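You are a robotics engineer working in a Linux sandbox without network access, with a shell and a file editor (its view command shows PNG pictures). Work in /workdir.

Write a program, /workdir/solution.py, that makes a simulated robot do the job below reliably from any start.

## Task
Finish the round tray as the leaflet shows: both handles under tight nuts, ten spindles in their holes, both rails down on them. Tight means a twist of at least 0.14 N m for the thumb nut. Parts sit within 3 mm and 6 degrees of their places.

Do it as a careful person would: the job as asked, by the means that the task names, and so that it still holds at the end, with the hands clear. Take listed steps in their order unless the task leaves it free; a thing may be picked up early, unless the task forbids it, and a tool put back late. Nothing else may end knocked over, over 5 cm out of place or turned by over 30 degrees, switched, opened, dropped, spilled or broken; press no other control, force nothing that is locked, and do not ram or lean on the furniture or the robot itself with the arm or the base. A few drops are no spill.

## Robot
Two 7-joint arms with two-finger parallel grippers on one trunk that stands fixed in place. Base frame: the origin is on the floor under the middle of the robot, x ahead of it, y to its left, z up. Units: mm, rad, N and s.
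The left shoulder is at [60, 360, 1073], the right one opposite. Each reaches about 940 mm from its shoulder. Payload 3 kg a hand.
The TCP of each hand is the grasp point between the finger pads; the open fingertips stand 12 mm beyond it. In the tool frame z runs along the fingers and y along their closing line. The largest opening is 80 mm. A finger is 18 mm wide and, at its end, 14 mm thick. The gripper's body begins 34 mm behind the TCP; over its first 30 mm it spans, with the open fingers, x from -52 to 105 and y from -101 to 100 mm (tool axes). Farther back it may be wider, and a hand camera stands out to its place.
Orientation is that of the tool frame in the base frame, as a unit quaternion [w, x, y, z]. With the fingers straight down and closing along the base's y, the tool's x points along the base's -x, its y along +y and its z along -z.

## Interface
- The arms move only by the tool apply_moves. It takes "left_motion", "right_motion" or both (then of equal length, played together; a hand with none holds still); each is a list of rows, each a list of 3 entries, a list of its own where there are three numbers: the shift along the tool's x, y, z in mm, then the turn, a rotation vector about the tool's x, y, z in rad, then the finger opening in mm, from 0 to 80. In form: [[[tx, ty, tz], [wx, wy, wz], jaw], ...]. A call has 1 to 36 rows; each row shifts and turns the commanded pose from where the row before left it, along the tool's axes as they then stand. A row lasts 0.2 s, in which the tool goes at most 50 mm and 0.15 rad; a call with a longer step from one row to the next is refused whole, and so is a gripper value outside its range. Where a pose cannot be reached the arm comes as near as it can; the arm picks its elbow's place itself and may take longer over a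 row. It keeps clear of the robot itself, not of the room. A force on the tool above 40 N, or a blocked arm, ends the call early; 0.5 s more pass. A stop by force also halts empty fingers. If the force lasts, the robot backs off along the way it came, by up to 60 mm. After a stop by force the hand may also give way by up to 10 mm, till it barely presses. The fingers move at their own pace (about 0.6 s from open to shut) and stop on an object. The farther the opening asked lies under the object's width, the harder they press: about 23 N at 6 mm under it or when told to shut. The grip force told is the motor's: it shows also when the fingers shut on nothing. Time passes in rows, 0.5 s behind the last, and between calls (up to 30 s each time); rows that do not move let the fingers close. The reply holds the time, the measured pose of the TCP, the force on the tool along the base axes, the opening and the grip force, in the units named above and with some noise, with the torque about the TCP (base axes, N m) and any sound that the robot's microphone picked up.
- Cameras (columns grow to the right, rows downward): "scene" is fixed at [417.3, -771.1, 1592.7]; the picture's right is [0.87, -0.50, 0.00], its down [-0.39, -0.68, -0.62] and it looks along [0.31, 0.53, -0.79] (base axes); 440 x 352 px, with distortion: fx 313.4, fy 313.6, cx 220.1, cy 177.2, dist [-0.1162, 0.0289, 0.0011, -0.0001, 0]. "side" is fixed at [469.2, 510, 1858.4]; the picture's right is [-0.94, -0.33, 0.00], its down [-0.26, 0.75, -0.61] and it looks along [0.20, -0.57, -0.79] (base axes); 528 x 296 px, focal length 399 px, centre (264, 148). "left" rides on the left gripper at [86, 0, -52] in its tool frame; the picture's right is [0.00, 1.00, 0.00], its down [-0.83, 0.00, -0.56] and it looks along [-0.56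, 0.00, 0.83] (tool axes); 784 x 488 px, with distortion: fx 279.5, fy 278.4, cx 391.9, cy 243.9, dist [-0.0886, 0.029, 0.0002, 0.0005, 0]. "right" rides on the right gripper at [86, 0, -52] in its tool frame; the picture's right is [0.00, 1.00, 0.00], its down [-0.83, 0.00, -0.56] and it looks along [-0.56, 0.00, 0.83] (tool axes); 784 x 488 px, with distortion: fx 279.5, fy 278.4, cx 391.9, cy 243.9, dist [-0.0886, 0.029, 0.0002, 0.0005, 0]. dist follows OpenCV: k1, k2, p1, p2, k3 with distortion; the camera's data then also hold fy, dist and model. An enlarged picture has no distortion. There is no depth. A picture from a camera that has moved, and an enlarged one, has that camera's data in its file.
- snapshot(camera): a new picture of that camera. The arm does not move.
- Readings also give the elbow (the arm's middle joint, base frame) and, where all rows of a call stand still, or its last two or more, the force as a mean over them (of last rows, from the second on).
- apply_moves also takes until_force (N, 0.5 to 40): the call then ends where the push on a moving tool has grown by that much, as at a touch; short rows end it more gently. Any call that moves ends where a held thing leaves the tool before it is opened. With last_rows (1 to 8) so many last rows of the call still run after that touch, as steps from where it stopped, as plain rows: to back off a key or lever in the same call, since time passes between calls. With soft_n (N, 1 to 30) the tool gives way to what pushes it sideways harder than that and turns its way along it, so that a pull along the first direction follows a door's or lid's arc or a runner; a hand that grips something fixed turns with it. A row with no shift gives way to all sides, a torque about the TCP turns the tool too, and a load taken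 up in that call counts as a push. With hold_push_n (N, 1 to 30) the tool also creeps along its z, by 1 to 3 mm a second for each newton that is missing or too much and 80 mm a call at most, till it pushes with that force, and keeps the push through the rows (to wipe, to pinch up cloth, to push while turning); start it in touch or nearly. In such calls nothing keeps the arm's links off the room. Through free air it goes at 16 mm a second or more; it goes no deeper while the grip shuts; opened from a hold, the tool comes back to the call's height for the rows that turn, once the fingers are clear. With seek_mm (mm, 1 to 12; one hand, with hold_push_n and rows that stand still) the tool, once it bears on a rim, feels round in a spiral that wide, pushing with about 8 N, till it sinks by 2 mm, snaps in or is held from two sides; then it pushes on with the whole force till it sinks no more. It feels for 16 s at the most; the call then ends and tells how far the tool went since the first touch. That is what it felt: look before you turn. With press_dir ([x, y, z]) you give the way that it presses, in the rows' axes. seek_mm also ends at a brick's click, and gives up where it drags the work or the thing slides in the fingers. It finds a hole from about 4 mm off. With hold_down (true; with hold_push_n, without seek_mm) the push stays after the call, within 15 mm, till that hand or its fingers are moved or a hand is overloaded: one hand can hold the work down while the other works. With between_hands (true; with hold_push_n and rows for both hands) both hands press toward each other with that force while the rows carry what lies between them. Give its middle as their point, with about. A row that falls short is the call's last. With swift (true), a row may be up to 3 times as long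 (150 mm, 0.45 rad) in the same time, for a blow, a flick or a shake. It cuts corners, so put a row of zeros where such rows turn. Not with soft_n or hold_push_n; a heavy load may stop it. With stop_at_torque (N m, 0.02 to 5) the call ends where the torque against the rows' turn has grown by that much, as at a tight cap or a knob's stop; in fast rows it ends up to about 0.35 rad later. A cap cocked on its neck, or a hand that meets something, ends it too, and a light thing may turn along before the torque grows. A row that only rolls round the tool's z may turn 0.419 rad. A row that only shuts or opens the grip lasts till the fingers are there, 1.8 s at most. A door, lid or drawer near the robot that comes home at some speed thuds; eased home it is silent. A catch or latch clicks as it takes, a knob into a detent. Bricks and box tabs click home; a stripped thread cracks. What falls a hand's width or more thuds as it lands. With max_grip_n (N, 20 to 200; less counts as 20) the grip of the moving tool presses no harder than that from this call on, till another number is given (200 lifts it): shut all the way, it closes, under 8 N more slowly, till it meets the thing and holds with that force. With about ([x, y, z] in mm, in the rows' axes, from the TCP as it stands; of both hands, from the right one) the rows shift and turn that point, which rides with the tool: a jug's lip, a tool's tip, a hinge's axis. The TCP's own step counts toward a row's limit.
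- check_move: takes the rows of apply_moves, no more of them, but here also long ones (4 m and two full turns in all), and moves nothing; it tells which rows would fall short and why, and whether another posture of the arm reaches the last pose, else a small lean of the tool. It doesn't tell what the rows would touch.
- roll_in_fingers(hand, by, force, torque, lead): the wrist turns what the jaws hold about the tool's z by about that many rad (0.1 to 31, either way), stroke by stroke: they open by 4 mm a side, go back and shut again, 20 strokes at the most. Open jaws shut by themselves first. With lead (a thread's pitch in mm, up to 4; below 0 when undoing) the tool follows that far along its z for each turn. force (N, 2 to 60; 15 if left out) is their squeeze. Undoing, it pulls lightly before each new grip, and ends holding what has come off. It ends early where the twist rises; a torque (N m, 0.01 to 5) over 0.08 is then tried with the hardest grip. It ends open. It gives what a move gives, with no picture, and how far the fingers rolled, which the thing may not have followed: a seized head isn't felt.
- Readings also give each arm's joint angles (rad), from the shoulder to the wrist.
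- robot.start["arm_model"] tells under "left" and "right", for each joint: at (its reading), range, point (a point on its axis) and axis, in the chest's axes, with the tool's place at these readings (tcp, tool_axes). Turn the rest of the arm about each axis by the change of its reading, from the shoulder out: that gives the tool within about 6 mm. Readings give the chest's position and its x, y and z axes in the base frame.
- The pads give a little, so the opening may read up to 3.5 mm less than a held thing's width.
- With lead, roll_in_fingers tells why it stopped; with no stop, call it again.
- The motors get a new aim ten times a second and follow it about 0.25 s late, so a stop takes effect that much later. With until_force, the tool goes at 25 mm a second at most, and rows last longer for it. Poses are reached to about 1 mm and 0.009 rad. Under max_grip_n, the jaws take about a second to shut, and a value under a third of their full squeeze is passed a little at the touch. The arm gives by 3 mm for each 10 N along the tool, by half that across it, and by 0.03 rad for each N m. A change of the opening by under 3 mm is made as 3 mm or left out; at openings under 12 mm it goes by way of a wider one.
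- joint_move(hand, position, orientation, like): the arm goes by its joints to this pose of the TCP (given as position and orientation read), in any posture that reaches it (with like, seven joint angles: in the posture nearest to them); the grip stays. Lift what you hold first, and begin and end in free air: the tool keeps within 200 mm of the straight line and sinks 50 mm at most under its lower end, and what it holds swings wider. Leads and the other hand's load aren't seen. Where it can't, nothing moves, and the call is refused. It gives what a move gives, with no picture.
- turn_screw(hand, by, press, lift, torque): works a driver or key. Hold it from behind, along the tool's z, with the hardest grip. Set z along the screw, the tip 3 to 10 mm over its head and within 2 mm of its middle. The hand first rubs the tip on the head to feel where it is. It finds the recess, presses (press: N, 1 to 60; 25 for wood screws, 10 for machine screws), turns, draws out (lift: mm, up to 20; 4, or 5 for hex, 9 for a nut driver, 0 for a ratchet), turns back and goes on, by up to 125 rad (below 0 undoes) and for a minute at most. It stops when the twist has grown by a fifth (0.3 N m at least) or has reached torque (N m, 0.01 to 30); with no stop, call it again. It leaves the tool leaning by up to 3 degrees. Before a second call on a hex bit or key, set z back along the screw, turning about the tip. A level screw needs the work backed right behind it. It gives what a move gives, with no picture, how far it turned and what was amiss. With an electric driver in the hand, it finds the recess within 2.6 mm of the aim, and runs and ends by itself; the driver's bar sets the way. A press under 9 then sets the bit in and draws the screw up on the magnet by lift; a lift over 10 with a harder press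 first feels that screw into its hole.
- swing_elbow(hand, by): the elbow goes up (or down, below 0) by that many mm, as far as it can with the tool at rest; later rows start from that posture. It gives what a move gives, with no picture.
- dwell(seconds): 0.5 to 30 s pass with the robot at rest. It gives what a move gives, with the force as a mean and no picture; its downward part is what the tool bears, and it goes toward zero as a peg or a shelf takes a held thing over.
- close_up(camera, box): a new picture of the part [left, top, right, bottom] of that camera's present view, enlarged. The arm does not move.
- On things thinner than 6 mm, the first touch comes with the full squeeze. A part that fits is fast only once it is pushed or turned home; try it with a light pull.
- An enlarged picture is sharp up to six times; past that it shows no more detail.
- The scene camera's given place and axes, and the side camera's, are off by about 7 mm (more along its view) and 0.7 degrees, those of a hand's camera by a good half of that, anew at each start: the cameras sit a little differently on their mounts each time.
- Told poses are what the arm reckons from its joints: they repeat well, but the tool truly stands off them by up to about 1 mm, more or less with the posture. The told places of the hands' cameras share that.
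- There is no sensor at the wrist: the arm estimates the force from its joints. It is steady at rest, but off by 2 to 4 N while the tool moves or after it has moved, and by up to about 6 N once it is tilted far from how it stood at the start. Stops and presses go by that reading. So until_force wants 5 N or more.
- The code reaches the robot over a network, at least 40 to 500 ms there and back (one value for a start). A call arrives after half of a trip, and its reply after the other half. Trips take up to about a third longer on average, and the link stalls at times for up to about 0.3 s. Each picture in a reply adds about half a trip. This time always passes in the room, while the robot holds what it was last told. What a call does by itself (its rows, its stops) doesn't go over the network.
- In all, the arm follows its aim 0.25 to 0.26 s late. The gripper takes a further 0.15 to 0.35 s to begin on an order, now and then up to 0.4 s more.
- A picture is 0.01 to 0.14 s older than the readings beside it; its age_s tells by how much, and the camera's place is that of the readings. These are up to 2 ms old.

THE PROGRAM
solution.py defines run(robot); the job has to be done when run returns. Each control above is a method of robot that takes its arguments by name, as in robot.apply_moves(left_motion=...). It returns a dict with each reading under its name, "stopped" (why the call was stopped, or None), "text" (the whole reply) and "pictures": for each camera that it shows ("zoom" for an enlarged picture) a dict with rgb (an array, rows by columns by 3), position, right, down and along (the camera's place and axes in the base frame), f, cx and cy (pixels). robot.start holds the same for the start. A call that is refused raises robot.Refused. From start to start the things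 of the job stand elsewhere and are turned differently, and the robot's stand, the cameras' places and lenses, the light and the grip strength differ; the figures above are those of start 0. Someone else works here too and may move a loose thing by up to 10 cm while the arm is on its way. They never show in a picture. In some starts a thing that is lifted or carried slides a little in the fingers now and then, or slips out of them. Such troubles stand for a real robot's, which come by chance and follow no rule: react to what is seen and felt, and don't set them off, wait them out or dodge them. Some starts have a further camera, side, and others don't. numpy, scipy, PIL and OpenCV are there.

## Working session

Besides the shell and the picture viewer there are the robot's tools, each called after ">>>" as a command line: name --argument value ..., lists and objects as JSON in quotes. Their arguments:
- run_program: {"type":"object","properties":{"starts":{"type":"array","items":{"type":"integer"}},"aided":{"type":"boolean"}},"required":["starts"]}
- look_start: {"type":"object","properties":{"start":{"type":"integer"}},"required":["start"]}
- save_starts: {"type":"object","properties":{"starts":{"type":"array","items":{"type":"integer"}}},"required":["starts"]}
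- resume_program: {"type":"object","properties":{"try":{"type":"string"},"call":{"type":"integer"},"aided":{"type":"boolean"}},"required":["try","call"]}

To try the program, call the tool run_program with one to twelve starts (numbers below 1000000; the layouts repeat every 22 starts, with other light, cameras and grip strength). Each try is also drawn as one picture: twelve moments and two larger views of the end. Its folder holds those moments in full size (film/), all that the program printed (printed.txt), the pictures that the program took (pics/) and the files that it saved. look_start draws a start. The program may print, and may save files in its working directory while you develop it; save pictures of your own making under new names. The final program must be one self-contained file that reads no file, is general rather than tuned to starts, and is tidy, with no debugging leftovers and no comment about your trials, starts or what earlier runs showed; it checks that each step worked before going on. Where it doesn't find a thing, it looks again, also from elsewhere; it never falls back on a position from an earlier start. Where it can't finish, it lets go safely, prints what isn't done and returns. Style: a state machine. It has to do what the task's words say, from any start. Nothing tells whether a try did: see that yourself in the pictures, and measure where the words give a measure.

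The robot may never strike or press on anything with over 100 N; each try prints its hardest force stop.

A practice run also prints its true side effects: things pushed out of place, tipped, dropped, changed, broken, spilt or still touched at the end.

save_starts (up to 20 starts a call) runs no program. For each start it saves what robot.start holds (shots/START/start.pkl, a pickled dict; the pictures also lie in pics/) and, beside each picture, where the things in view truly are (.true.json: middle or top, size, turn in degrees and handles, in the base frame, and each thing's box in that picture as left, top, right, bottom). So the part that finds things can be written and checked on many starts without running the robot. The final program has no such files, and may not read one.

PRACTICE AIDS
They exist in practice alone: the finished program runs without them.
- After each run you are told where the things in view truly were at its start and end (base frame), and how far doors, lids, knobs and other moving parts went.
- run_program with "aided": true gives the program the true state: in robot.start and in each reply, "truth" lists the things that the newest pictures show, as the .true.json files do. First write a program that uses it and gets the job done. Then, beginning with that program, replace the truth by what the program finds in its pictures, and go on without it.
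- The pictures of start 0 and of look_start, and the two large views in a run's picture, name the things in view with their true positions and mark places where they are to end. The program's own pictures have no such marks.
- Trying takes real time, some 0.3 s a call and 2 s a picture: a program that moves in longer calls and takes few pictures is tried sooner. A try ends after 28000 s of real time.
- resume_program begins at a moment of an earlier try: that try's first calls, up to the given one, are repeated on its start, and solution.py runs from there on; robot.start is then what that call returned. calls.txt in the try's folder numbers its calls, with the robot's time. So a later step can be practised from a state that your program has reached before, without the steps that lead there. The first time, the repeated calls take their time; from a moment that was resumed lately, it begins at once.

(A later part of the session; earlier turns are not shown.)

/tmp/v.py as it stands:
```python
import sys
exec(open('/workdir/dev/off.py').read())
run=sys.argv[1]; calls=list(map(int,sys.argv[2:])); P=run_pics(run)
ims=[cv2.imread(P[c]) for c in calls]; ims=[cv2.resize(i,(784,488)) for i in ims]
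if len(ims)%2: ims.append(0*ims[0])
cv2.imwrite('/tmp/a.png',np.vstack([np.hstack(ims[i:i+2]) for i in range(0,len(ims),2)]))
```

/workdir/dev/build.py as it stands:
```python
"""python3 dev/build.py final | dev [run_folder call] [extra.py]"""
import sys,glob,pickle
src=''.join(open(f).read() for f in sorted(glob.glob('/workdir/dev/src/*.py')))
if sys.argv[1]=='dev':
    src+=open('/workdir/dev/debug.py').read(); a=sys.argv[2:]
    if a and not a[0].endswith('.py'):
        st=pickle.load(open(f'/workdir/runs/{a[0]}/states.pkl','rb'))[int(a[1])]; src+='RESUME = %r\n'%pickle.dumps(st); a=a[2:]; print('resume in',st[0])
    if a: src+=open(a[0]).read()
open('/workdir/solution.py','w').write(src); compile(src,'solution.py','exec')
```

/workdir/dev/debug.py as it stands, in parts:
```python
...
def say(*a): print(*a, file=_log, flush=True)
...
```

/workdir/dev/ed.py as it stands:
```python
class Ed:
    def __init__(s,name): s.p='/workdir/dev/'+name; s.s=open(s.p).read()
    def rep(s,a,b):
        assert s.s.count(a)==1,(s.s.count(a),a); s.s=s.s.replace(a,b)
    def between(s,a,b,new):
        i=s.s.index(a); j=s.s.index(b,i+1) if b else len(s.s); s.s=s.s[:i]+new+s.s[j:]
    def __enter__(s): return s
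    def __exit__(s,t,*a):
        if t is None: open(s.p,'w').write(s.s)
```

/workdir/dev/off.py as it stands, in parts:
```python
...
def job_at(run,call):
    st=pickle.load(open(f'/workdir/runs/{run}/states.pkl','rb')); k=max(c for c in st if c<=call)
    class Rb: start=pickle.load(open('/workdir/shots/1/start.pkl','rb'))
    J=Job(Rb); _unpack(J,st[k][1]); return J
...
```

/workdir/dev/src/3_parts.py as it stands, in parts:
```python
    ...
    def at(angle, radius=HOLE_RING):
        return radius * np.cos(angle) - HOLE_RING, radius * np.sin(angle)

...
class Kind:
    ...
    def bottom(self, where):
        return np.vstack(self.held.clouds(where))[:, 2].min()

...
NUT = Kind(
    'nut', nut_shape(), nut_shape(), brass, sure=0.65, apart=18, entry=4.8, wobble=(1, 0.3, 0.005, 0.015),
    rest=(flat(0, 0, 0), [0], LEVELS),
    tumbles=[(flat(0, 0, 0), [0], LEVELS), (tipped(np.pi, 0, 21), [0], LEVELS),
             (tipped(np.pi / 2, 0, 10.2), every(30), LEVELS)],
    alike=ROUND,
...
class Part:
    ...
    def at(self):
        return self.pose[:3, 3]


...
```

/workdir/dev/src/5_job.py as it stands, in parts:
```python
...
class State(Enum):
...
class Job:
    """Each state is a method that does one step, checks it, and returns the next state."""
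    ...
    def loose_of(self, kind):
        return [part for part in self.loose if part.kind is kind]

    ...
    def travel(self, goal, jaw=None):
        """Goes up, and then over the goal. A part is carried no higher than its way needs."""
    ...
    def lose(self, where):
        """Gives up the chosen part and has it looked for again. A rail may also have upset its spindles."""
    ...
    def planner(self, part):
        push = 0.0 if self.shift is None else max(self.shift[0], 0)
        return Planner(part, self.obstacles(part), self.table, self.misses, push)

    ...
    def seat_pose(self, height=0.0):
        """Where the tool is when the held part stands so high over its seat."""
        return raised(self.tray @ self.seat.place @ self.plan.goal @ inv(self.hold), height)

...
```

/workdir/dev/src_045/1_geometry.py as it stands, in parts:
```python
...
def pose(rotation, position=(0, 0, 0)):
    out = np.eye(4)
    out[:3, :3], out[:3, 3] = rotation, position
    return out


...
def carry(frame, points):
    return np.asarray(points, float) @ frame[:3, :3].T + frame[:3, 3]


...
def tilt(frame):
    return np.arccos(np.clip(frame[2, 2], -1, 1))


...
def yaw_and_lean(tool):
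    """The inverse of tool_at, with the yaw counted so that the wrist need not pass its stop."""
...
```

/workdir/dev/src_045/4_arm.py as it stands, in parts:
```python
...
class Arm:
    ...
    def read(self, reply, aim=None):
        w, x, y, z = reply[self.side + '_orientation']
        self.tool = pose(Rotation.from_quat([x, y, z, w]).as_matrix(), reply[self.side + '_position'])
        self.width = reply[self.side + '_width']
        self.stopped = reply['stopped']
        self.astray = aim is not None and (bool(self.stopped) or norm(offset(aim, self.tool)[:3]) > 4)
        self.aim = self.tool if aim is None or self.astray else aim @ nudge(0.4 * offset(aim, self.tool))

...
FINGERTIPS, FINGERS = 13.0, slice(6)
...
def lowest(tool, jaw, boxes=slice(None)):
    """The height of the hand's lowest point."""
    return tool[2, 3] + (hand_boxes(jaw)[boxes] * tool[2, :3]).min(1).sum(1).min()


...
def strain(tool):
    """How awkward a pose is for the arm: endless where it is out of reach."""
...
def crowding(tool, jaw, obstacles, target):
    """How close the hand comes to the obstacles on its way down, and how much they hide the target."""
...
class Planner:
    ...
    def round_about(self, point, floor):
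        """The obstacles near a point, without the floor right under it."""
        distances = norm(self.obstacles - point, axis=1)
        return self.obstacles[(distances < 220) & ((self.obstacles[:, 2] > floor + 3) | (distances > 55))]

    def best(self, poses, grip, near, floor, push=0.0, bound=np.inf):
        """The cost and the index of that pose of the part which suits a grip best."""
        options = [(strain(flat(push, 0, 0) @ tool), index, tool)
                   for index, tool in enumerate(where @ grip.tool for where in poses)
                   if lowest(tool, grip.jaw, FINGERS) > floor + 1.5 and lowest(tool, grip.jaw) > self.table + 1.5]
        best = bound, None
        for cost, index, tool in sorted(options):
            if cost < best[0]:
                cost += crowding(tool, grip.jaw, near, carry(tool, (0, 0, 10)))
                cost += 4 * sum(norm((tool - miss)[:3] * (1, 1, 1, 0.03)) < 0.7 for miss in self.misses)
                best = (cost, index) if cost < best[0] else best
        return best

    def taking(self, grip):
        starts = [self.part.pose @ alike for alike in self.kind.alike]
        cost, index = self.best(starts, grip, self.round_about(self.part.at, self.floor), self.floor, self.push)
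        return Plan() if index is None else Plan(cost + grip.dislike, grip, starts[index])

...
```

```bash
cd /workdir/dev; python3 - <<'E'
exec(open('/workdir/dev/ed.py').read())
with Ed('src/4_arm.py') as e:
    e.rep('''                cost += crowding(tool, grip.jaw, near, carry(tool, (0, 0, 10)))
                cost += 4 * sum(norm((tool - miss)[:3] * (1, 1, 1, 0.03)) < 0.7 for miss in self.misses)
''','''                misses = sum(norm((tool - miss)[:3] * (1, 1, 1, 0.03)) < 0.7 for miss in self.misses)
                cost += crowding(tool, grip.jaw, near, carry(tool, (0, 0, 10))) + (4 * misses if misses < 3 else np.inf)
''')
E
cat > /tmp/x11.py <<'E'
PH = dict(drops={}, flipped=set(), rng=np.random.default_rng(int(time.time() * 1000) % 1000003), skip=0)
_place = Job.place
def place(self):
    arm, rng, name = self.arm, PH['rng'], self.seat.name
    if self.part.kind is not NUT or name in PH['flipped'] or PH['drops'].get(name, 0) >= 3: return _place(self)
    PH['drops'][name] = PH['drops'].get(name, 0) + 1; self.seat.tries = 0
    mv, calls = arm.move, []
    arm.move = lambda *goals, **k: (calls.append(goals), True)[1]
    self.travel(self.seat_pose()); del arm.move
    up, path = calls[0][0], calls[-1]; f = rng.uniform(-0.2, 1.0); jaw = self.plan.grip.jaw + 10
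    if len(calls) > 1: mv(up, step=18)
    k = int(f * len(path))
    if k > 0: mv(*path[:k])
    mv(*path[max(k, 0):max(k, 0) + 2], jaw=jaw, rest=2); at = arm.tool[:3, 3]
    say('DROP', name, '%.2f' % f, at.round())
    return self.lose(at)
Job.place = place
_search = Job.search
def search(self):
    new = _search(self)
    if self.seat is not None:
        say('   truth', [(t['name'][:5], t.get('middle')) for t in (_n['truth'] or []) if 'nut' in t['name']])
        if any(p.kind is NUT and tilt(p.pose) > 2.5 for p in self.loose): PH['flipped'].add(self.seat.name); say('UPSIDE', self.seat.name)
    return new
Job.search = search
def HOOK(job, state):
    if state is State.RUN_DOWN:
        job.seat.done = True
        return State.CHOOSE
    if state is State.CHOOSE and all(s.done for s in job.seats[:6]): return None
    if job.searches > 3 or _n['calls'] > 1200: say('GIVEUP'); return None
    return state
E
cd ..; python3 dev/build.py final; python3 dev/lint.py | grep -v never; python3 dev/build.py dev /tmp/x11.py
```

```text
unused {'run'}
unknown attrs set()
long lines []
```

>>> run_program --starts '[29,31,32,33,36,47,48,52]' --aided true

```text
start 29: the program ran to its end; ended at 1535 s after 696 calls; force stops 0; side effects: none; picture: runs/048_start29/film.png
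truly, at the start (base frame, mm): rose tray board middle [762.0, -270.0, 747.0], turned -92.0 degrees; spindle middle [867.0, 103.0, 758.0], turned -91.0 degrees; spindle middle [866.0, 38.0, 758.0], turned -91.0 degrees; spindle middle [865.0, -27.0, 758.0], turned -91.0 degrees; spindle middle [812.0, 103.0, 758.0], turned -91.0 degrees; spindle middle [811.0, 38.0, 758.0], turned -91.0 degrees; spindle middle [810.0, -27.0, 758.0], turned -91.0 degrees; spindle middle [757.0, 104.0, 758.0], turned -91.0 degrees; spindle middle [756.0, 39.0, 758.0], turned -91.0 degrees; spindle middle [755.0, -26.0, 758.0], turned -91.0 degrees; spindle middle [702.0, 105.0, 758.0], turned -91.0 degrees; curved rail middle [757.0, -505.0, 736.0], turned 4.0 degrees; bow handle middle [765.0, -612.0, 748.0], turned -86.0 degrees; curved rail middle [761.0, -557.0, 736.0], turned 4.0 degrees; bow handle middle [768.0, -657.0, 748.0], turned -86.0 degrees; thumb nut middle [649.0, 115.0, 739.0], turned -1.0 degrees
truly, at the end (base frame, mm): rose tray board middle [683.0, -275.0, 747.0], turned -96.0 degrees; spindle middle [867.0, 103.0, 758.0], turned -91.0 degrees; spindle middle [866.0, 38.0, 758.0], turned -91.0 degrees; spindle middle [865.0, -27.0, 758.0], turned -91.0 degrees; spindle middle [812.0, 103.0, 758.0], turned -91.0 degrees; spindle middle [811.0, 38.0, 758.0], turned -91.0 degrees; spindle middle [810.0, -27.0, 758.0], turned -91.0 degrees; spindle middle [757.0, 104.0, 758.0], turned -91.0 degrees; spindle middle [756.0, 39.0, 758.0], turned -91.0 degrees; spindle middle [755.0, -26.0, 758.0], turned -91.0 degrees; spindle middle [702.0, 105.0, 758.0], turned -91.0 degrees; curved rail middle [757.0, -505.0, 736.0], turned 4.0 degrees; bow handle middle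 [695.0, -153.0, 779.0], turned 83.0 degrees; curved rail middle [761.0, -557.0, 736.0], turned 4.0 degrees; bow handle middle [670.0, -396.0, 779.0], turned -95.0 degrees; thumb nut middle [754.0, -159.0, 779.0], turned -42.0 degrees

start 31: the program ran to its end; ended at 1395 s after 708 calls; force stops 0; side effects: none; picture: runs/048_start31/film.png
truly, at the start (base frame, mm): rose tray board middle [747.0, -255.0, 747.0], turned -91.0 degrees; spindle middle [870.0, 100.0, 758.0], turned -90.0 degrees; spindle middle [870.0, 35.0, 758.0], turned -90.0 degrees; spindle middle [870.0, -30.0, 758.0], turned -90.0 degrees; spindle middle [815.0, 100.0, 758.0], turned -90.0 degrees; spindle middle [815.0, 35.0, 758.0], turned -90.0 degrees; spindle middle [815.0, -30.0, 758.0], turned -90.0 degrees; spindle middle [760.0, 100.0, 758.0], turned -90.0 degrees; spindle middle [760.0, 35.0, 758.0], turned -90.0 degrees; spindle middle [760.0, -30.0, 758.0], turned -90.0 degrees; spindle middle [705.0, 100.0, 758.0], turned -90.0 degrees; curved rail middle [760.0, -493.0, 736.0], turned 6.0 degrees; bow handle middle [772.0, -600.0, 748.0], turned -84.0 degrees; curved rail middle [766.0, -545.0, 736.0], turned 6.0 degrees; bow handle middle [776.0, -645.0, 748.0], turned -84.0 degrees; thumb nut middle [652.0, 110.0, 739.0], turned 0.0 degrees
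truly, at the end (base frame, mm): rose tray board middle [686.0, -254.0, 747.0], turned -95.0 degrees; spindle middle [870.0, 100.0, 758.0], turned -90.0 degrees; spindle middle [870.0, 35.0, 758.0], turned -90.0 degrees; spindle middle [870.0, -30.0, 758.0], turned -90.0 degrees; spindle middle [815.0, 100.0, 758.0], turned -90.0 degrees; spindle middle [815.0, 35.0, 758.0], turned -90.0 degrees; spindle middle [815.0, -30.0, 758.0], turned -90.0 degrees; spindle middle [760.0, 100.0, 758.0], turned -90.0 degrees; spindle middle [760.0, 35.0, 758.0], turned -90.0 degrees; spindle middle [760.0, -30.0, 758.0], turned -90.0 degrees; spindle middle [705.0, 100.0, 758.0], turned -90.0 degrees; curved rail middle [760.0, -493.0, 736.0], turned 6.0 degrees; bow handle middle [698.0, -133.0, 779.0], turned 85.0 degrees; curved rail middle [766.0, -545.0, 736.0], turned 6.0 degrees; bow handle middle [674.0, -375.0, 779.0], turned -94.0 degrees; thumb nut middle [755.0, -138.0, 779.0], turned -5.0 degrees

start 32: the program ran to its end; ended at 1426 s after 649 calls; force stops 0; side effects: gt nut1 on the floor; picture: runs/048_start32/film.png
truly, at the start (base frame, mm): rose tray board middle [768.0, -259.0, 747.0], turned -87.0 degrees; spindle middle [870.0, 100.0, 758.0], turned -90.0 degrees; spindle middle [870.0, 35.0, 758.0], turned -90.0 degrees; spindle middle [870.0, -30.0, 758.0], turned -90.0 degrees; spindle middle [815.0, 100.0, 758.0], turned -90.0 degrees; spindle middle [815.0, 35.0, 758.0], turned -90.0 degrees; spindle middle [815.0, -30.0, 758.0], turned -90.0 degrees; spindle middle [760.0, 100.0, 758.0], turned -90.0 degrees; spindle middle [760.0, 35.0, 758.0], turned -90.0 degrees; spindle middle [760.0, -30.0, 758.0], turned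 -90.0 degrees; spindle middle [705.0, 100.0, 758.0], turned -90.0 degrees; curved rail middle [756.0, -494.0, 736.0], turned -2.0 degrees; bow handle middle [752.0, -601.0, 748.0], turned -92.0 degrees; curved rail middle [754.0, -546.0, 736.0], turned -2.0 degrees; bow handle middle [750.0, -646.0, 748.0], turned -92.0 degrees; thumb nut middle [652.0, 110.0, 739.0], turned 0.0 degrees
truly, at the end (base frame, mm): rose tray board middle [686.0, -257.0, 747.0], turned -91.0 degrees; spindle middle [870.0, 100.0, 758.0], turned -90.0 degrees; spindle middle [870.0, 35.0, 758.0], turned -90.0 degrees; spindle middle [870.0, -30.0, 758.0], turned -90.0 degrees; spindle middle [815.0, 100.0, 758.0], turned -90.0 degrees; spindle middle [815.0, 35.0, 758.0], turned -90.0 degrees; spindle middle [815.0, -30.0, 758.0], turned -90.0 degrees; spindle middle [760.0, 100.0, 758.0], turned -90.0 degrees; spindle middle [760.0, 35.0, 758.0], turned -90.0 degrees; spindle middle [760.0, -30.0, 758.0], turned -90.0 degrees; spindle middle [705.0, 100.0, 758.0], turned -90.0 degrees; curved rail middle [756.0, -494.0, 736.0], turned -2.0 degrees; bow handle middle [690.0, -136.0, 779.0], turned 89.0 degrees; curved rail middle [754.0, -546.0, 736.0], turned -2.0 degrees; bow handle middle [683.0, -379.0, 779.0], turned -90.0 degrees; thumb nut middle [625.0, -378.0, 779.0], turned 176.0 degrees

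start 33: the program ran to its end; ended at 1591 s after 711 calls; force stops 0; side effects: none; picture: runs/048_start33/film.png
truly, at the start (base frame, mm): rose tray board middle [745.0, -261.0, 747.0], turned -93.0 degrees; spindle middle [870.0, 100.0, 758.0], turned -90.0 degrees; spindle middle [870.0, 35.0, 758.0], turned -90.0 degrees; spindle middle [870.0, -30.0, 758.0], turned -90.0 degrees; spindle middle [815.0, 100.0, 758.0], turned -90.0 degrees; spindle middle [815.0, 35.0, 758.0], turned -90.0 degrees; spindle middle [815.0, -30.0, 758.0], turned -90.0 degrees; spindle middle [760.0, 100.0, 758.0], turned -90.0 degrees; spindle middle [760.0, 35.0, 758.0], turned -90.0 degrees; spindle middle [760.0, -30.0, 758.0], turned -90.0 degrees; spindle middle [705.0, 100.0, 758.0], turned -90.0 degrees; curved rail middle [761.0, -493.0, 736.0], turned 1.0 degrees; bow handle middle [763.0, -601.0, 748.0], turned -89.0 degrees; curved rail middle [762.0, -545.0, 736.0], turned 1.0 degrees; bow handle middle [765.0, -646.0, 748.0], turned -89.0 degrees; thumb nut middle [652.0, 110.0, 739.0], turned 0.0 degrees
truly, at the end (base frame, mm): rose tray board middle [688.0, -263.0, 747.0], turned -97.0 degrees; spindle middle [870.0, 100.0, 758.0], turned -90.0 degrees; spindle middle [870.0, 35.0, 758.0], turned -90.0 degrees; spindle middle [870.0, -30.0, 758.0], turned -90.0 degrees; spindle middle [815.0, 100.0, 758.0], turned -90.0 degrees; spindle middle [815.0, 35.0, 758.0], turned -90.0 degrees; spindle middle [815.0, -30.0, 758.0], turned -90.0 degrees; spindle middle [760.0, 100.0, 758.0], turned -90.0 degrees; spindle middle [760.0, 35.0, 758.0], turned -90.0 degrees; spindle middle [760.0, -30.0, 758.0], turned -90.0 degrees; spindle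 middle [705.0, 100.0, 758.0], turned -90.0 degrees; curved rail middle [761.0, -493.0, 736.0], turned 1.0 degrees; bow handle middle [703.0, -142.0, 779.0], turned 83.0 degrees; curved rail middle [762.0, -545.0, 736.0], turned 1.0 degrees; bow handle middle [672.0, -384.0, 779.0], turned -96.0 degrees; thumb nut middle [760.0, -149.0, 779.0], turned 42.0 degrees

start 36: the program ran to its end; ended at 871 s after 415 calls; force stops 0; side effects: none; picture: runs/048_start36/film.png
truly, at the start (base frame, mm): rose tray board middle [754.0, -260.0, 747.0], turned -87.0 degrees; spindle middle [872.0, 106.0, 758.0], turned -91.0 degrees; spindle middle [871.0, 41.0, 758.0], turned -91.0 degrees; spindle middle [869.0, -24.0, 758.0], turned -91.0 degrees; spindle middle [817.0, 107.0, 758.0], turned -91.0 degrees; spindle middle [816.0, 42.0, 758.0], turned -91.0 degrees; spindle middle [814.0, -23.0, 758.0], turned -91.0 degrees; spindle middle [762.0, 108.0, 758.0], turned -91.0 degrees; spindle middle [761.0, 43.0, 758.0], turned -91.0 degrees; spindle middle [760.0, -22.0, 758.0], turned -91.0 degrees; spindle middle [707.0, 109.0, 758.0], turned -91.0 degrees; curved rail middle [758.0, -501.0, 736.0], turned -3.0 degrees; bow handle middle [753.0, -609.0, 748.0], turned -93.0 degrees; curved rail middle [756.0, -553.0, 736.0], turned -3.0 degrees; bow handle middle [751.0, -653.0, 748.0], turned -93.0 degrees; thumb nut middle [654.0, 120.0, 739.0], turned -1.0 degrees
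truly, at the end (base frame, mm): rose tray board middle [686.0, -258.0, 747.0], turned -92.0 degrees; spindle middle [872.0, 106.0, 758.0], turned -91.0 degrees; spindle middle [871.0, 41.0, 758.0], turned -91.0 degrees; spindle middle [870.0, -24.0, 758.0], turned -91.0 degrees; spindle middle [817.0, 107.0, 758.0], turned -91.0 degrees; spindle middle [816.0, 42.0, 758.0], turned -91.0 degrees; spindle middle [815.0, -23.0, 758.0], turned -91.0 degrees; spindle middle [762.0, 108.0, 758.0], turned -91.0 degrees; spindle middle [761.0, 43.0, 758.0], turned -91.0 degrees; spindle middle [760.0, -22.0, 758.0], turned -91.0 degrees; spindle middle [707.0, 109.0, 758.0], turned -91.0 degrees; curved rail middle [758.0, -501.0, 736.0], turned -3.0 degrees; bow handle middle [691.0, -137.0, 779.0], turned 88.0 degrees; curved rail middle [756.0, -553.0, 736.0], turned -3.0 degrees; bow handle middle [682.0, -380.0, 779.0], turned -91.0 degrees; thumb nut middle [625.0, -378.0, 779.0], turned -95.0 degrees

start 47: the program ran to its end; ended at 1323 s after 630 calls; force stops 0; side effects: none; picture: runs/048_start47/film.png
truly, at the start (base frame, mm): rose tray board middle [772.0, -266.0, 747.0], turned -93.0 degrees; spindle middle [870.0, 100.0, 758.0], turned -90.0 degrees; spindle middle [870.0, 35.0, 758.0], turned -90.0 degrees; spindle middle [870.0, -30.0, 758.0], turned -90.0 degrees; spindle middle [815.0, 100.0, 758.0], turned -90.0 degrees; spindle middle [815.0, 35.0, 758.0], turned -90.0 degrees; spindle middle [815.0, -30.0, 758.0], turned -90.0 degrees; spindle middle [760.0, 100.0, 758.0], turned -90.0 degrees; spindle middle [760.0, 35.0, 758.0], turned -90.0 degrees; spindle middle [760.0, -30.0, 758.0], turned -90.0 degrees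; spindle middle [705.0, 100.0, 758.0], turned -90.0 degrees; curved rail middle [773.0, -496.0, 736.0], turned 2.0 degrees; bow handle middle [777.0, -603.0, 748.0], turned -88.0 degrees; curved rail middle [775.0, -548.0, 736.0], turned 2.0 degrees; bow handle middle [778.0, -648.0, 748.0], turned -88.0 degrees; thumb nut middle [652.0, 110.0, 739.0], turned 0.0 degrees
truly, at the end (base frame, mm): rose tray board middle [681.0, -266.0, 747.0], turned -98.0 degrees; spindle middle [870.0, 100.0, 758.0], turned -90.0 degrees; spindle middle [870.0, 35.0, 758.0], turned -90.0 degrees; spindle middle [870.0, -30.0, 758.0], turned -90.0 degrees; spindle middle [815.0, 100.0, 758.0], turned -90.0 degrees; spindle middle [815.0, 35.0, 758.0], turned -90.0 degrees; spindle middle [815.0, -30.0, 758.0], turned -90.0 degrees; spindle middle [760.0, 100.0, 758.0], turned -90.0 degrees; spindle middle [760.0, 35.0, 758.0], turned -90.0 degrees; spindle middle [760.0, -30.0, 758.0], turned -90.0 degrees; spindle middle [705.0, 100.0, 758.0], turned -90.0 degrees; curved rail middle [773.0, -496.0, 736.0], turned 2.0 degrees; bow handle middle [696.0, -145.0, 779.0], turned 82.0 degrees; curved rail middle [775.0, -548.0, 736.0], turned 2.0 degrees; bow handle middle [665.0, -387.0, 779.0], turned -97.0 degrees; thumb nut middle [742.0, -114.0, 732.0], turned 91.0 degrees

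start 48: the program ran to its end; ended at 1457 s after 626 calls; force stops 0; side effects: none; picture: runs/048_start48/film.png
truly, at the start (base frame, mm): rose tray board middle [757.0, -264.0, 747.0], turned -95.0 degrees; spindle middle [870.0, 100.0, 758.0], turned -90.0 degrees; spindle middle [870.0, 35.0, 758.0], turned -90.0 degrees; spindle middle [870.0, -30.0, 758.0], turned -90.0 degrees; spindle middle [815.0, 100.0, 758.0], turned -90.0 degrees; spindle middle [815.0, 35.0, 758.0], turned -90.0 degrees; spindle middle [815.0, -30.0, 758.0], turned -90.0 degrees; spindle middle [760.0, 100.0, 758.0], turned -90.0 degrees; spindle middle [760.0, 35.0, 758.0], turned -90.0 degrees; spindle middle [760.0, -30.0, 758.0], turned -90.0 degrees; spindle middle [705.0, 100.0, 758.0], turned -90.0 degrees; curved rail middle [765.0, -497.0, 736.0], turned 0.0 degrees; bow handle middle [765.0, -605.0, 748.0], turned -90.0 degrees; curved rail middle [765.0, -549.0, 736.0], turned 0.0 degrees; bow handle middle [765.0, -650.0, 748.0], turned -90.0 degrees; thumb nut middle [652.0, 110.0, 739.0], turned 0.0 degrees
truly, at the end (base frame, mm): rose tray board middle [689.0, -265.0, 747.0], turned -99.0 degrees; spindle middle [870.0, 100.0, 758.0], turned -90.0 degrees; spindle middle [870.0, 35.0, 758.0], turned -90.0 degrees; spindle middle [870.0, -30.0, 758.0], turned -90.0 degrees; spindle middle [815.0, 100.0, 758.0], turned -90.0 degrees; spindle middle [815.0, 35.0, 758.0], turned -90.0 degrees; spindle middle [815.0, -30.0, 758.0], turned -90.0 degrees; spindle middle [760.0, 100.0, 758.0], turned -90.0 degrees; spindle middle [760.0, 35.0, 758.0], turned -90.0 degrees; spindle middle [760.0, -30.0, 758.0], turned -90.0 degrees; spindle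 middle [705.0, 100.0, 758.0], turned -90.0 degrees; curved rail middle [765.0, -497.0, 736.0], turned 0.0 degrees; bow handle middle [709.0, -145.0, 779.0], turned 81.0 degrees; curved rail middle [765.0, -549.0, 736.0], turned 0.0 degrees; bow handle middle [669.0, -386.0, 779.0], turned -98.0 degrees; thumb nut middle [848.0, -173.0, 730.0], turned 83.0 degrees

start 52: the program ran to its end; ended at 1739 s after 749 calls; force stops 0; side effects: none; picture: runs/048_start52/film.png
truly, at the start (base frame, mm): rose tray board middle [768.0, -271.0, 747.0], turned -92.0 degrees; spindle middle [866.0, 98.0, 758.0], turned -87.0 degrees; spindle middle [869.0, 34.0, 758.0], turned -87.0 degrees; spindle middle [872.0, -31.0, 758.0], turned -87.0 degrees; spindle middle [811.0, 96.0, 758.0], turned -87.0 degrees; spindle middle [814.0, 31.0, 758.0], turned -87.0 degrees; spindle middle [817.0, -34.0, 758.0], turned -87.0 degrees; spindle middle [756.0, 93.0, 758.0], turned -87.0 degrees; spindle middle [759.0, 28.0, 758.0], turned -87.0 degrees; spindle middle [762.0, -37.0, 758.0], turned -87.0 degrees; spindle middle [701.0, 91.0, 758.0], turned -87.0 degrees; curved rail middle [779.0, -500.0, 736.0], turned -1.0 degrees; bow handle middle [777.0, -608.0, 748.0], turned -91.0 degrees; curved rail middle [778.0, -552.0, 736.0], turned -1.0 degrees; bow handle middle [777.0, -653.0, 748.0], turned -91.0 degrees; thumb nut middle [648.0, 98.0, 739.0], turned 3.0 degrees
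truly, at the end (base frame, mm): rose tray board middle [690.0, -271.0, 747.0], turned -96.0 degrees; spindle middle [866.0, 98.0, 758.0], turned -87.0 degrees; spindle middle [869.0, 34.0, 758.0], turned -87.0 degrees; spindle middle [872.0, -31.0, 758.0], turned -87.0 degrees; spindle middle [811.0, 96.0, 758.0], turned -87.0 degrees; spindle middle [814.0, 31.0, 758.0], turned -87.0 degrees; spindle middle [817.0, -34.0, 758.0], turned -87.0 degrees; spindle middle [756.0, 93.0, 758.0], turned -87.0 degrees; spindle middle [759.0, 28.0, 758.0], turned -87.0 degrees; spindle middle [762.0, -37.0, 758.0], turned -87.0 degrees; spindle middle [701.0, 91.0, 758.0], turned -87.0 degrees; curved rail middle [779.0, -500.0, 736.0], turned -1.0 degrees; bow handle middle [704.0, -151.0, 779.0], turned 84.0 degrees; curved rail middle [778.0, -552.0, 736.0], turned -1.0 degrees; bow handle middle [676.0, -392.0, 779.0], turned -95.0 degrees; thumb nut middle [760.0, -156.0, 779.0], turned -15.0 degrees
```

```bash
cd /workdir; for s in 29 31 32 33 36 47 48 52; do echo "--- $s"; grep -E "DROP|UPSIDE|GIVEUP|plan nut|Trace|== CHECK.*nut" runs/048_start$s/debug.txt | sed -E 's/\. +/ /g; s/ +/ /g; s/\[ /[/g' | awk '/DROP/{printf "D%s%s%s ",$6,$7,$8; next} /UPSIDE/{printf "UP "; next} /CHECK/{printf "CK%s\n",$4; next} /plan/{s="p"; if($0~/stage/){match($0,/stage t[0-9]+/); s=substr($0,RSTART+6,RLENGTH-6)}; printf "%s(%s) ",s,$4; next} {print}'; echo; done
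```

```text
--- 29
p(0.2) D[672-79833.] p(3.2) D[709-146832.] p(0.2) p(0.2) D[709-146833.] t90(15.8) t14(7.3) p(0.1) CK364
p(0.1) D[690-319834.] t14(7.7) p(0.1) D[692-370834.] t14(8.0) p(0.1) D[693-370833.] p(0.1) CK565
p(0.1) D[741-134832.] UP p(0.1) CK668
UP UP UP GIVEUP

--- 31
p(0.2) D[672-86834.] p(0.2) D[666-46834.] p(1.1) D[684-110834.] p(4.7) CK205
p(0.2) D[670-168833.] UP p(0.1) CK277
p(0.1) D[67455834.] t0(1.8) p(0.0) D[754-138834.] p(0.1) D[755-138834.] t90(15.8) t14(7.3) t14(9.5) p(0.1) CK668
GIVEUP

--- 32
p(0.2) D[694-121833.] p(0.2) D[704-139832.] t0(1.8) p(2.0) D[704-139833.] p(0.1) CK251
p(0.2) D[664-20833.] p(0.2) D[710-344832.] t14(10.3) p(0.1) D[716-382832.] UP t101(25.2) UP t96(25.8) t14(7.3) t14(9.5) p(0.1) CK520
GIVEUP

--- 33
p(0.2) D[672-88834.] p(0.2) D[692-138832.] t14(9.5) p(0.1) D[675-180833.] p(0.1) CK288
p(0.2) D[675-323833.] p(0.1) D[675-326833.] p(0.1) D[675-336833.] p(0.1) CK426
p(0.1) D[67258834.] p(0.8) D[68432833.] t14(8.8) p(0.1) D[656-210834.] p(0.0) CK671
GIVEUP

--- 36
p(0.2) D[671-85834.] p(0.2) D[681-104833.] UP p(0.2) CK197
p(0.1) D[667-28832.] UP t14(11.2) UP p(0.1) CK318
UP UP UP GIVEUP

--- 47
p(0.2) D[694-100832.] p(0.6) D[694-101834.] p(0.2) D[660-9834.] p(0.1) CK229
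p(0.1) D[690-249835.] p(0.1) D[698-308834.] UP t101(25.9) t14(7.3) p(0.1) CK421
p(0.1) D[703-22833.] p(0.1) D[722-68834.] p(0.1) D[756-153833.] GIVEUP

--- 48
p(0.2) D[709-138833.] t14(7.6) p(0.1) D[677-212833.] UP t101(25.9) t14(7.3) p(0.1) CK279
p(0.2) D[686-347834.] UP t101(25.2) t14(8.0) UP t101(25.1) t14(7.3) p(0.1) CK485
p(0.1) D[766-154834.] p(0.1) D[743-103834.] GIVEUP

--- 52
p(0.2) D[686-99832.] p(0.2) D[682-71833.] p(0.2) D[697-153833.] p(0.1) CK242
p(0.2) D[681-200833.] p(0.1) D[702-370832.] t14(8.5) p(0.1) D[673-290834.] t14(7.6) t9(9.3) p(0.1) CK467
p(0.2) D[760-158832.] t14(8.9) p(0.1) D[684-204833.] p(0.0) D[708-190833.] p(0.1) CK697
GIVEUP
```

```bash
cd /workdir; cat > /tmp/nl.sh <<'E'
#!/bin/bash
awk -v a=${2:-0} -v b=${3:-99999} '/^== /{c=$4} {if(c>=a&&c<=b)print}' /workdir/runs/$1/debug.txt | grep -E "DROP|GIVEUP|plan |zoom|truth|loose|== (SET_DOWN|SLIDE|LEAVE|INSPECT|SEARCH|CHECK)" | sed -E "s/[shr]\([^)]*\) ?//g; s/\. +/ /g; s/ +/ /g; s/ cpu[0-9]+//; s/\('thumb', //g; s/\.0//g" | cut -c1-${4:-170}
E
chmod +x /tmp/nl.sh; for a in "31 640" "33 640" "52 660"; do set -- $a; echo "--- $1"; /tmp/nl.sh 048_start$1 $2; done
```

```text
--- 31
 plan nut cost 0.1 w19 [ 584 -244 778.] y1.76 [-0 0.] -> far left nut [ 754 -137 787.] y2.79 [-0 0.]
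== CHECK call 668 t1311 far left nut try4
== SEARCH call 671 t1314 far right nut try0
 fallen nut zoom 0.67 [659.6 -89.7 729.8] tilt 90
 truth [None)]
 loose n(656,-80,730 t90)
== SEARCH call 692 t1360 far right nut try0
 truth [None)]
 loose n(656,-80,730 t90)
== SEARCH call 700 t1379 far right nut try0
 truth [None)]
 loose 
GIVEUP
--- 33
 plan nut cost 0 w19 [ 645 -217 778.] y1.76 [-0 -0.] -> far left nut [ 760 -149 787.] y2.76 [-0 -0.]
== CHECK call 671 t1496 far left nut try1
== SEARCH call 674 t1500 far right nut try0
 fallen nut zoom 0.77 [ 738.2 -116.9 730.4] tilt 90
 truth [None)]
 loose n(731,-124,730 t90)
== SEARCH call 695 t1550 far right nut try0
 truth [None)]
 loose n(731,-124,730 t90)
== SEARCH call 703 t1572 far right nut try0
 truth [None)]
 loose 
GIVEUP
--- 52
 plan nut cost 0.1 w19 [ 691 -201 778.] y1.74 [0 0.] -> far left nut [ 760 -158 787.] y2.77 [-0 -0.]
== CHECK call 697 t1614 far left nut try1
== SEARCH call 700 t1618 far right nut try0
 truth [None)]
 loose 
== SEARCH call 733 t1690 far right nut try0
 truth [None)]
 loose 
== SEARCH call 741 t1712 far right nut try0
 truth [None)]
 loose 
GIVEUP
```

```bash
cd /workdir; sed -i 's/|truth|/|/' /tmp/nl.sh; for a in "29 565" "36 277" "47 560" "48 560"; do set -- $a; echo "--- $1"; /tmp/nl.sh 048_start$1 $2 9999 150| grep -v SEARCH; done; python3 - <<'E'
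import pickle
E
grep -m1 truth runs/048_start29/debug.txt
```

```text
--- 29
== CHECK call 565 t1262 near right nut try1
== SLIDE_TRAY call 568 t1265 far left nut try0
== SLIDE_TRAY call 590 t1308 far left nut try0
 plan nut cost 0.1 w19 [647 65 746.] y3.14 [0 0.] -> far left nut [ 753 -159 787.] y2.78 [ 0 -0.]
DROP far left nut 0.70 [ 741 -134 832.]
 fallen nut zoom 0.75 [742.4 -84.3 731 ] tilt 180
 loose n(648,115,729) n(742,-84,741)
 plan nut cost 0.1 w19 [648 115 746.] y3.40 [0 0.] -> far left nut [ 753 -159 787.] y2.78 [-0 0.]
== CHECK call 668 t1468 far left nut try1
 loose n(743,-84,741)
 loose n(743,-84,741)
 loose n(742,-84,741)
GIVEUP
--- 36
== CHECK call 318 t654 near right nut try2
== SLIDE_TRAY call 321 t657 far left nut try0
 loose n(716,-76,741)
 loose n(716,-76,741)
 loose n(716,-77,741)
GIVEUP
--- 47
 fallen nut zoom 0.59 [ 741.8 -115.7 732.2] tilt 90
 loose n(778,-104,731 t90) n(733,-111,732 t90)
 loose n(777,-104,731 t90)
 loose n(777,-104,731 t90)
 loose n(778,-104,731 t90)
GIVEUP
--- 48
 loose n(858,-175,730 t90) n(712,-84,731 t90)
 loose n(858,-175,730 t90) n(712,-84,731 t90)
 loose n(859,-175,730 t90)
GIVEUP
   truth [('thumb', None)]
```

```bash
cd /workdir; cat > /tmp/x12.py <<'E'
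def HOOK(job, state):
    if state is State.RUN_DOWN:
        job.seat.done = True
        return State.CHOOSE
    if state is State.CHOOSE and all(s.done for s in job.seats[:6]): return None
    return state
E
python3 dev/build.py dev 048_start36 318 /tmp/x12.py
```

```text
resume in CHECK
```

>>> resume_program --try "048_start36" --call 318

```text
start 36: the program ran to its end; ended at 1928 s after 508 calls; force stops 0; side effects: none; picture: runs/049_start36/film.png
truly, at the start (base frame, mm): rose tray board middle [754.0, -260.0, 747.0], turned -87.0 degrees; spindle middle [872.0, 106.0, 758.0], turned -91.0 degrees; spindle middle [871.0, 41.0, 758.0], turned -91.0 degrees; spindle middle [869.0, -24.0, 758.0], turned -91.0 degrees; spindle middle [817.0, 107.0, 758.0], turned -91.0 degrees; spindle middle [816.0, 42.0, 758.0], turned -91.0 degrees; spindle middle [814.0, -23.0, 758.0], turned -91.0 degrees; spindle middle [762.0, 108.0, 758.0], turned -91.0 degrees; spindle middle [761.0, 43.0, 758.0], turned -91.0 degrees; spindle middle [760.0, -22.0, 758.0], turned -91.0 degrees; spindle middle [707.0, 109.0, 758.0], turned -91.0 degrees; curved rail middle [758.0, -501.0, 736.0], turned -3.0 degrees; bow handle middle [753.0, -609.0, 748.0], turned -93.0 degrees; curved rail middle [756.0, -553.0, 736.0], turned -3.0 degrees; bow handle middle [751.0, -653.0, 748.0], turned -93.0 degrees; thumb nut middle [654.0, 120.0, 739.0], turned -1.0 degrees
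truly, at the end (base frame, mm): rose tray board middle [736.0, -324.0, 747.0], turned -84.0 degrees; spindle middle [872.0, 106.0, 758.0], turned -91.0 degrees; spindle middle [871.0, 41.0, 758.0], turned -91.0 degrees; spindle middle [870.0, -24.0, 758.0], turned -91.0 degrees; spindle middle [817.0, 107.0, 758.0], turned -91.0 degrees; spindle middle [816.0, 42.0, 758.0], turned -91.0 degrees; spindle middle [815.0, -23.0, 758.0], turned -91.0 degrees; spindle middle [762.0, 108.0, 758.0], turned -91.0 degrees; spindle middle [761.0, 43.0, 758.0], turned -91.0 degrees; spindle middle [760.0, -22.0, 758.0], turned -91.0 degrees; spindle middle [707.0, 109.0, 758.0], turned -91.0 degrees; curved rail middle [762.0, -510.0, 736.0], turned 0.0 degrees; bow handle middle [722.0, -203.0, 779.0], turned 96.0 degrees; curved rail middle [756.0, -553.0, 736.0], turned -3.0 degrees; bow handle middle [750.0, -445.0, 779.0], turned -85.0 degrees; thumb nut middle [691.0, -451.0, 779.0], turned -87.0 degrees
Not done: far right nut, far spindle 1, far spindle 2, far spindle 3, far spindle 4, far spindle 5, far rail, near spindle 1, near spindle 2, near spindle 3, near spindle 4, near spindle 5, near rail.
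```

```bash
cd /workdir; /tmp/nl.sh 049_start36 0 9999 150
```

```text
== CHECK call 318 t0 near right nut try2
== SLIDE_TRAY call 321 t657 far left nut try0
== SEARCH call 343 t698 far left nut try0
 loose n(716,-77,741)
== SEARCH call 363 t748 far left nut try0
 loose n(716,-77,741)
== SEARCH call 371 t770 far left nut try0
 loose n(716,-76,741)
== SEARCH call 391 t826 far left nut try0
 loose n(716,-76,741)
== SEARCH call 411 t878 far left nut try0
 loose n(716,-76,741)
== SEARCH call 419 t900 far left nut try0
 loose n(716,-76,741)
== SEARCH call 427 t929 far left nut try0
 loose n(716,-76,741)
== SLIDE_TRAY call 447 t983 far left nut try0
== SEARCH call 468 t1032 far left nut try0
 fallen nut zoom 0.68 [ 690.7 -125.2 730.7] tilt 90
 loose n(716,-77,741) n(700,-130,731 t90)
 plan nut cost 16.8 w20 [ 691 -124 738.] y1.15 [-0.11 -0.24] -> stage t90 [ 549 -321 778.] y1.57 [0 0.]
== SET_DOWN call 496 t1104 far left nut try1
== SEARCH call 503 t1120 far left nut try1
 fallen nut zoom 0.80 [ 547.8 -323.7 772.1] tilt 90
 loose n(716,-77,741) n(558,-324,772 t90)
 plan nut cost 7.3 w19 [ 540 -324 779.] y3.15 [0.93 01] -> stage t14 [ 549 -327 782.] y1.57 [0 0.4]
== SEARCH call 527 t1179 far left nut try2
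 fallen nut zoom 0.83 [ 547.9 -323 772.9] tilt 90
 loose n(716,-77,741) n(558,-323,773 t90)
 plan nut cost 9.5 w19 [ 542 -323 781.] y01 [0.45 0 ] -> stage t14 [ 543 -317 781.] y2.62 [ 0.76 -0.44]
== SET_DOWN call 556 t1248 far left nut try3
== SEARCH call 563 t1266 far left nut try3
 fallen nut zoom 0.84 [ 547.3 -319.3 772.9] tilt 0
 loose n(716,-77,741) n(547,-319,762)
 plan nut cost 0.1 w19 [ 547 -319 779.] y1.64 [-0 0.] -> far left nut [ 708 -200 787.] y2.87 [-0 0.]
== CHECK call 606 t1349 far left nut try4
== SEARCH call 609 t1352 far right nut try0
 loose n(716,-78,741)
== SEARCH call 618 t1371 far right nut try0
 loose n(716,-78,741)
== SEARCH call 626 t1392 far right nut try0
 loose n(716,-76,740)
== SEARCH call 634 t1412 far right nut try0
 loose n(716,-77,741)
== SEARCH call 642 t1429 far right nut try0
 loose n(716,-77,741)
== SEARCH call 650 t1449 far right nut try0
 loose n(716,-77,741)
== SEARCH call 658 t1468 far right nut try0
 loose n(716,-77,741)
== SEARCH call 666 t1490 far right nut try0
 loose n(717,-77,740)
== SEARCH call 674 t1510 far right nut try0
 loose n(717,-77,740)
== SEARCH call 682 t1532 far right nut try0
 loose n(716,-76,740)
== SEARCH call 690 t1551 far right nut try0
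 loose n(716,-77,741)
== SEARCH call 698 t1569 far right nut try0
 loose n(716,-77,741)
== SEARCH call 706 t1589 far right nut try0
 loose n(716,-77,741)
== SEARCH call 714 t1608 far right nut try0
 loose n(716,-77,741)
== SLIDE_TRAY call 722 t1630 far right nut try0
== SEARCH call 745 t1685 far right nut try0
 loose n(716,-77,741)
== SEARCH call 753 t1705 far right nut try0
 loose n(716,-77,741)
== SEARCH call 761 t1726 far right nut try0
 fallen rail zoom 0.70 [ 761.5 -509.4 736.1] tilt 0
 loose n(716,-77,741)
== SEARCH call 781 t1798 far right nut try0
 fallen rail zoom 0.59 [ 734.5 -182.4 731.9] tilt 15
 loose n(716,-77,741)
== SEARCH call 801 t1853 far right nut try0
 loose n(716,-77,741) 
== SEARCH call 809 t1872 far right nut try0
 loose n(716,-77,741) 
== SEARCH call 817 t1897 far right nut try0
 loose n(716,-77,741) 
== LEAVE call 825 t1920 far right nut try0
```

```bash
cd /workdir; cat > /tmp/d1.py <<'E'
exec(open('/workdir/dev/off.py').read())
J=job_at('049_start36',745)
p=J.loose_of(NUT)[0]; print(p.pose, 'table',J.table, 'floor',NUT.bottom(p.pose))
P=J.planner(p)
near=P.round_about(p.at,P.floor); d=norm(near[:,:2]-p.at[:2],axis=1); print(near[d<45][np.argsort(d[d<45])][:12])
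for g in NUT.grips+NUT.rescues:
    pl=P.taking(g)
    if pl.grip is not None: print(round(pl.cost,1), (pl.start@g.tool)[:3,3], yaw_and_lean(pl.start@g.tool))
g=[g for g in NUT.rescues if g.tool[2,2]>0.999][0]
for al in NUT.alike[:12]:
    t=p.pose@al@g.tool; print(t[:3,3], round(yaw_and_lean(t)[0],2), strain(t), crowding(t,g.jaw,near,carry(t,(0,0,10))), lowest(t,g.jaw,FINGERS)-P.floor, lowest(t,g.jaw)-J.table)
E
python3 /tmp/d1.py; python3 /tmp/v.py 049_start36 364 368 2>&1 | tail -1
```

```text
[[ -0.99  -0.14   0.   716.34]
 [ -0.14   0.99   0.   -77.14]
 [ -0.     0.    -1.   740.68]
 [  0.     0.     0.     1.  ]] table 720.9645634119522 floor 719.6781271545532
[[718.25 -65.85 731.07]
 [713.09 -65.77 731.07]
 [723.4  -65.94 731.07]
 [707.94 -65.68 731.07]
 [728.55 -66.02 731.07]
 [718.33 -60.62 731.07]
 [713.18 -60.53 731.07]
 [702.79 -65.6  731.07]
 [723.49 -60.7  731.07]
 [708.03 -60.45 731.07]
 [728.64 -60.78 731.07]
 [733.71 -66.1  731.07]]
[716.34 -77.14 740.68] 0.14 0.08811797594836264 inf 7.999999873076945 6.713563615677913
[716.34 -77.14 740.68] -0.12 0.10120794533832003 inf 7.99999977004245 6.713563512643418
[716.34 -77.14 740.68] -0.38 0.11429791472827734 inf 7.999999683693773 6.713563426294741
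[716.34 -77.14 740.68] -0.64 0.12738788411823457 inf 7.99999961991557 6.713563362516538
[716.34 -77.14 740.68] -0.9 0.14047785350819175 inf 7.999999583054091 6.713563325655059
[716.34 -77.14 740.68] -1.16 0.15356782289814902 inf 7.999999575621473 6.713563318222441
[716.34 -77.14 740.68] -1.43 0.1666577922881063 inf 7.999999597874876 6.713563340475844
[716.34 -77.14 740.68] -1.69 inf inf 7.999999575570882 6.71356331817185
[716.34 -77.14 740.68] 4.33 inf inf 7.999999583205636 6.713563325806604
[716.34 -77.14 740.68] 4.07 inf inf 7.999999620258791 6.713563362859759
[716.34 -77.14 740.68] 3.81 0.09514171462232385 inf 7.999999684205477 6.713563426806445
[716.34 -77.14 740.68] 3.55 0.08205174523236636 inf 7.999999770687623 6.713563513288591
KeyError: 364
```

```bash
cd /workdir; cat /tmp/sl.py | head -30; grep -l "leaves\|left the\|slipped\|no longer" runs/04[2-9]*/debug.txt | head -30; grep -h "STOP" runs/0[34]*/debug.txt | grep -v "as much as was asked" | sed -E 's/.*STOP//; s/[0-9.]+/N/g' | cut -c1-110 | sort | uniq -c | sort -rn | head
```

```text
import glob,re,sys,numpy as np
for f in sorted(glob.glob('runs/03[0-47]_*/debug.txt')+glob.glob('runs/04[2-9]_*/debug.txt')):
    ev=[];state='';last='';grp=[];call=0
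    L=open(f).read().split('\n')+['== END']
    def flush():
        global grp
        if grp:
            best=max(grp,key=lambda g:g[0]); first=grp[0]
            d=best[1]-(first[1]-first[2][:3])
            if best[0]<0.7 or np.linalg.norm(d)>2 or (len(grp)>1 and best[0]>first[0]+.1): ev.append('%s@%d s%.2f d%s'%(best[3],call,best[0],d.round().astype(int)))
        grp=[]
    for l in L:
        m=re.match(r'\s+fit (\w+)-held v\d r[\d.]+ ([\d.]+) \[(.*?)\] d \[(.*?)\]',l)
        if m: grp.append((float(m[2]),np.array(m[3].split(),float),np.array(m[4].split(),float),m[1][0])); continue
        flush()
        m=re.match(r'\s+#(\d+)',l)
        if m: call=int(m[1])
        if l.startswith('=='): state=l.split()[1]+' '+(' '.join(l.split()[6:-1]))
        if 'left the tool' in l and 'TIGHT' not in state and 'RUN_D' not in state: ev.append('OUT@%d(%s)'%(call,state.split()[-1][0] if 'spindle' not in state else 's'))
    if ev: print(f.split('/')[1],' '.join(ev[:7]))
runs/042_start45/debug.txt
runs/042_start46/debug.txt
runs/042_start49/debug.txt
runs/042_start50/debug.txt
runs/042_start53/debug.txt
runs/043_start47/debug.txt
runs/045_start36/debug.txt
runs/045_start48/debug.txt
runs/048_start29/debug.txt
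runs/048_start32/debug.txt
     89  the twist at the wrist rose to the torque asked for ['fingers rolled: N', 'strokes: N', 'stopped: the twist a
     24  stopped in row N (right hand): the held thing left the tool; the commanded pose is now the measured one 
     13  stopped in row N (right hand): the force on the tool passed its limit at N N (the readings are from after the
      7  stopped in row N (right hand): the held thing left the tool; the commanded pose is now the measured one ['hea
```

```bash
cd /workdir; for f in $(grep -l "left the tool" runs/0*/debug.txt); do awk -v f=$(echo $f | cut -d/ -f2) '/^== /{st=$2" "$7" "$8" "$9} /left the tool/{ if(st!~/TIGHT|RUN_D/){ l=$0; gsub(/ +/," ",l); sub(/ y-?[0-9].*STOP stopped/,"",l); sub(/\(right hand.*measured one/,"",l); print f, st, l}}' $f; done | cut -c1-150
```

```text
035_start35 PLACE near spindle 3  #420 t732 apply n5 [607.4 108.3 862.3] in row 5  
035_start35 PLACE near spindle 3  #440 t772 apply n5 [605.8 108.7 834.7] in row 4  
035_start35 PLACE near spindle 4  #543 t932 apply n16 [ 813.6 -229. 950.3] in row 3  ['heard: thud']
037_start38 PLACE near rail try1  #836 t1795 apply n18 [ 596.7 -284.8 808.3] in row 7  ['heard: thud, thud, thud, thud']
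037_start39 PLACE near spindle 3  #818 t1657 apply n15 [585.3 -93.5 866.7] in row 8  
037_start40 PLACE near left nut  #90 t201 apply n6 [660.1 -44.9 866.3] in row 6  
037_start41 LIFT near right nut  #177 t429 apply n5 [661.1 -0.6 761.5] in row 5  
037_start43 PLACE right handle try1  #68 t149 apply n12 [ 757.8 -556.1 866.2] in row 4  ['heard: thud']
038_start32 LIFT near rail try1  #185 t333 apply n5 [ 756.4 -475.7 759.3] in row 5  
038_start34 PLACE near spindle 5  #161 t285 apply n5 [763.3 -27.5 861.4] in row 5  
038_start34 PLACE near rail try1  #252 t422 apply n18 [ 621.7 -276.5 809.8] in row 4  ['heard: thud, thud, thud, thud']
038_start44 PLACE near rail try1  #254 t463 apply n8 [ 613.7 -264.1 826.9] in row 7  
040_start30 PLACE far left nut  #437 t886 apply n7 [715.3 -69.9 842.7] in row 7  
040_start32 PLACE near left nut  #381 t722 apply n5 [640.1 -37.5 842. ] in row 5  
041_start29 PLACE far right nut  #291 t576 apply n4 [646.6 114.6 832.4] in row 4  ['heard: thud']
041_start29 PLACE far right nut  #417 t860 apply n3 [ 580.7 -263.6 832.8] in row 3  
042_start45 PLACE left handle try1  #44 t98 apply n4 [ 734.2 -608.5 830.6] in row 4  
042_start46 PLACE near spindle 5  #797 t1533 apply n25 [ 693.8 -227.1 865.5] in row 15  
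042_start46 LIFT near rail try1  #917 t1758 apply n5 [ 719.9 -544.2 760.1] in row 5  
042_start49 PLACE near spindle 1  #682 t1360 apply n12 [646.4 -10. 856.7] in row 5  
042_start50 PLACE left handle try1  #45 t97 apply n25 [ 791.2 -212.9 828.8] in row 19  
042_start53 PLACE far spindle 1  #501 t1182 apply n27 [652.6 28.5 855.5] in row 1  
043_start47 PLACE near rail try1  #241 t433 apply n7 [ 629.2 -258. 808.9] in row 5  ['heard: thud']
045_start36 PLACE near spindle 4  #142 t276 apply n5 [704.8 106.1 860. ] in row 5  
045_start48 PLACE near rail try2  #213 t432 apply n8 [ 614.7 -253. 813.5] in row 6  ['heard: thud']
045_start48 PLACE near spindle 2  #277 t574 apply n4 [ 635.3 -203. 863.1] in row 1  
048_start29 PLACE left handle try1  #45 t118 apply n27 [ 765.4 -218.2 830. ] in row 21  
048_start29 LIFT near left nut  #202 t440 apply n2 [646.6 15.1 762.4] in row 1  
048_start32 PLACE near left nut  #126 t276 apply n21 [671.5 -48.2 832.8] in row 9  
048_start32 SET_DOWN near left nut  #172 t382 apply n4 [663.3 -35.9 822.2] in row 4  
048_start32 PLACE near right nut  #264 t567 apply n4 [650.9 59.8 765.7] in row 1  
```

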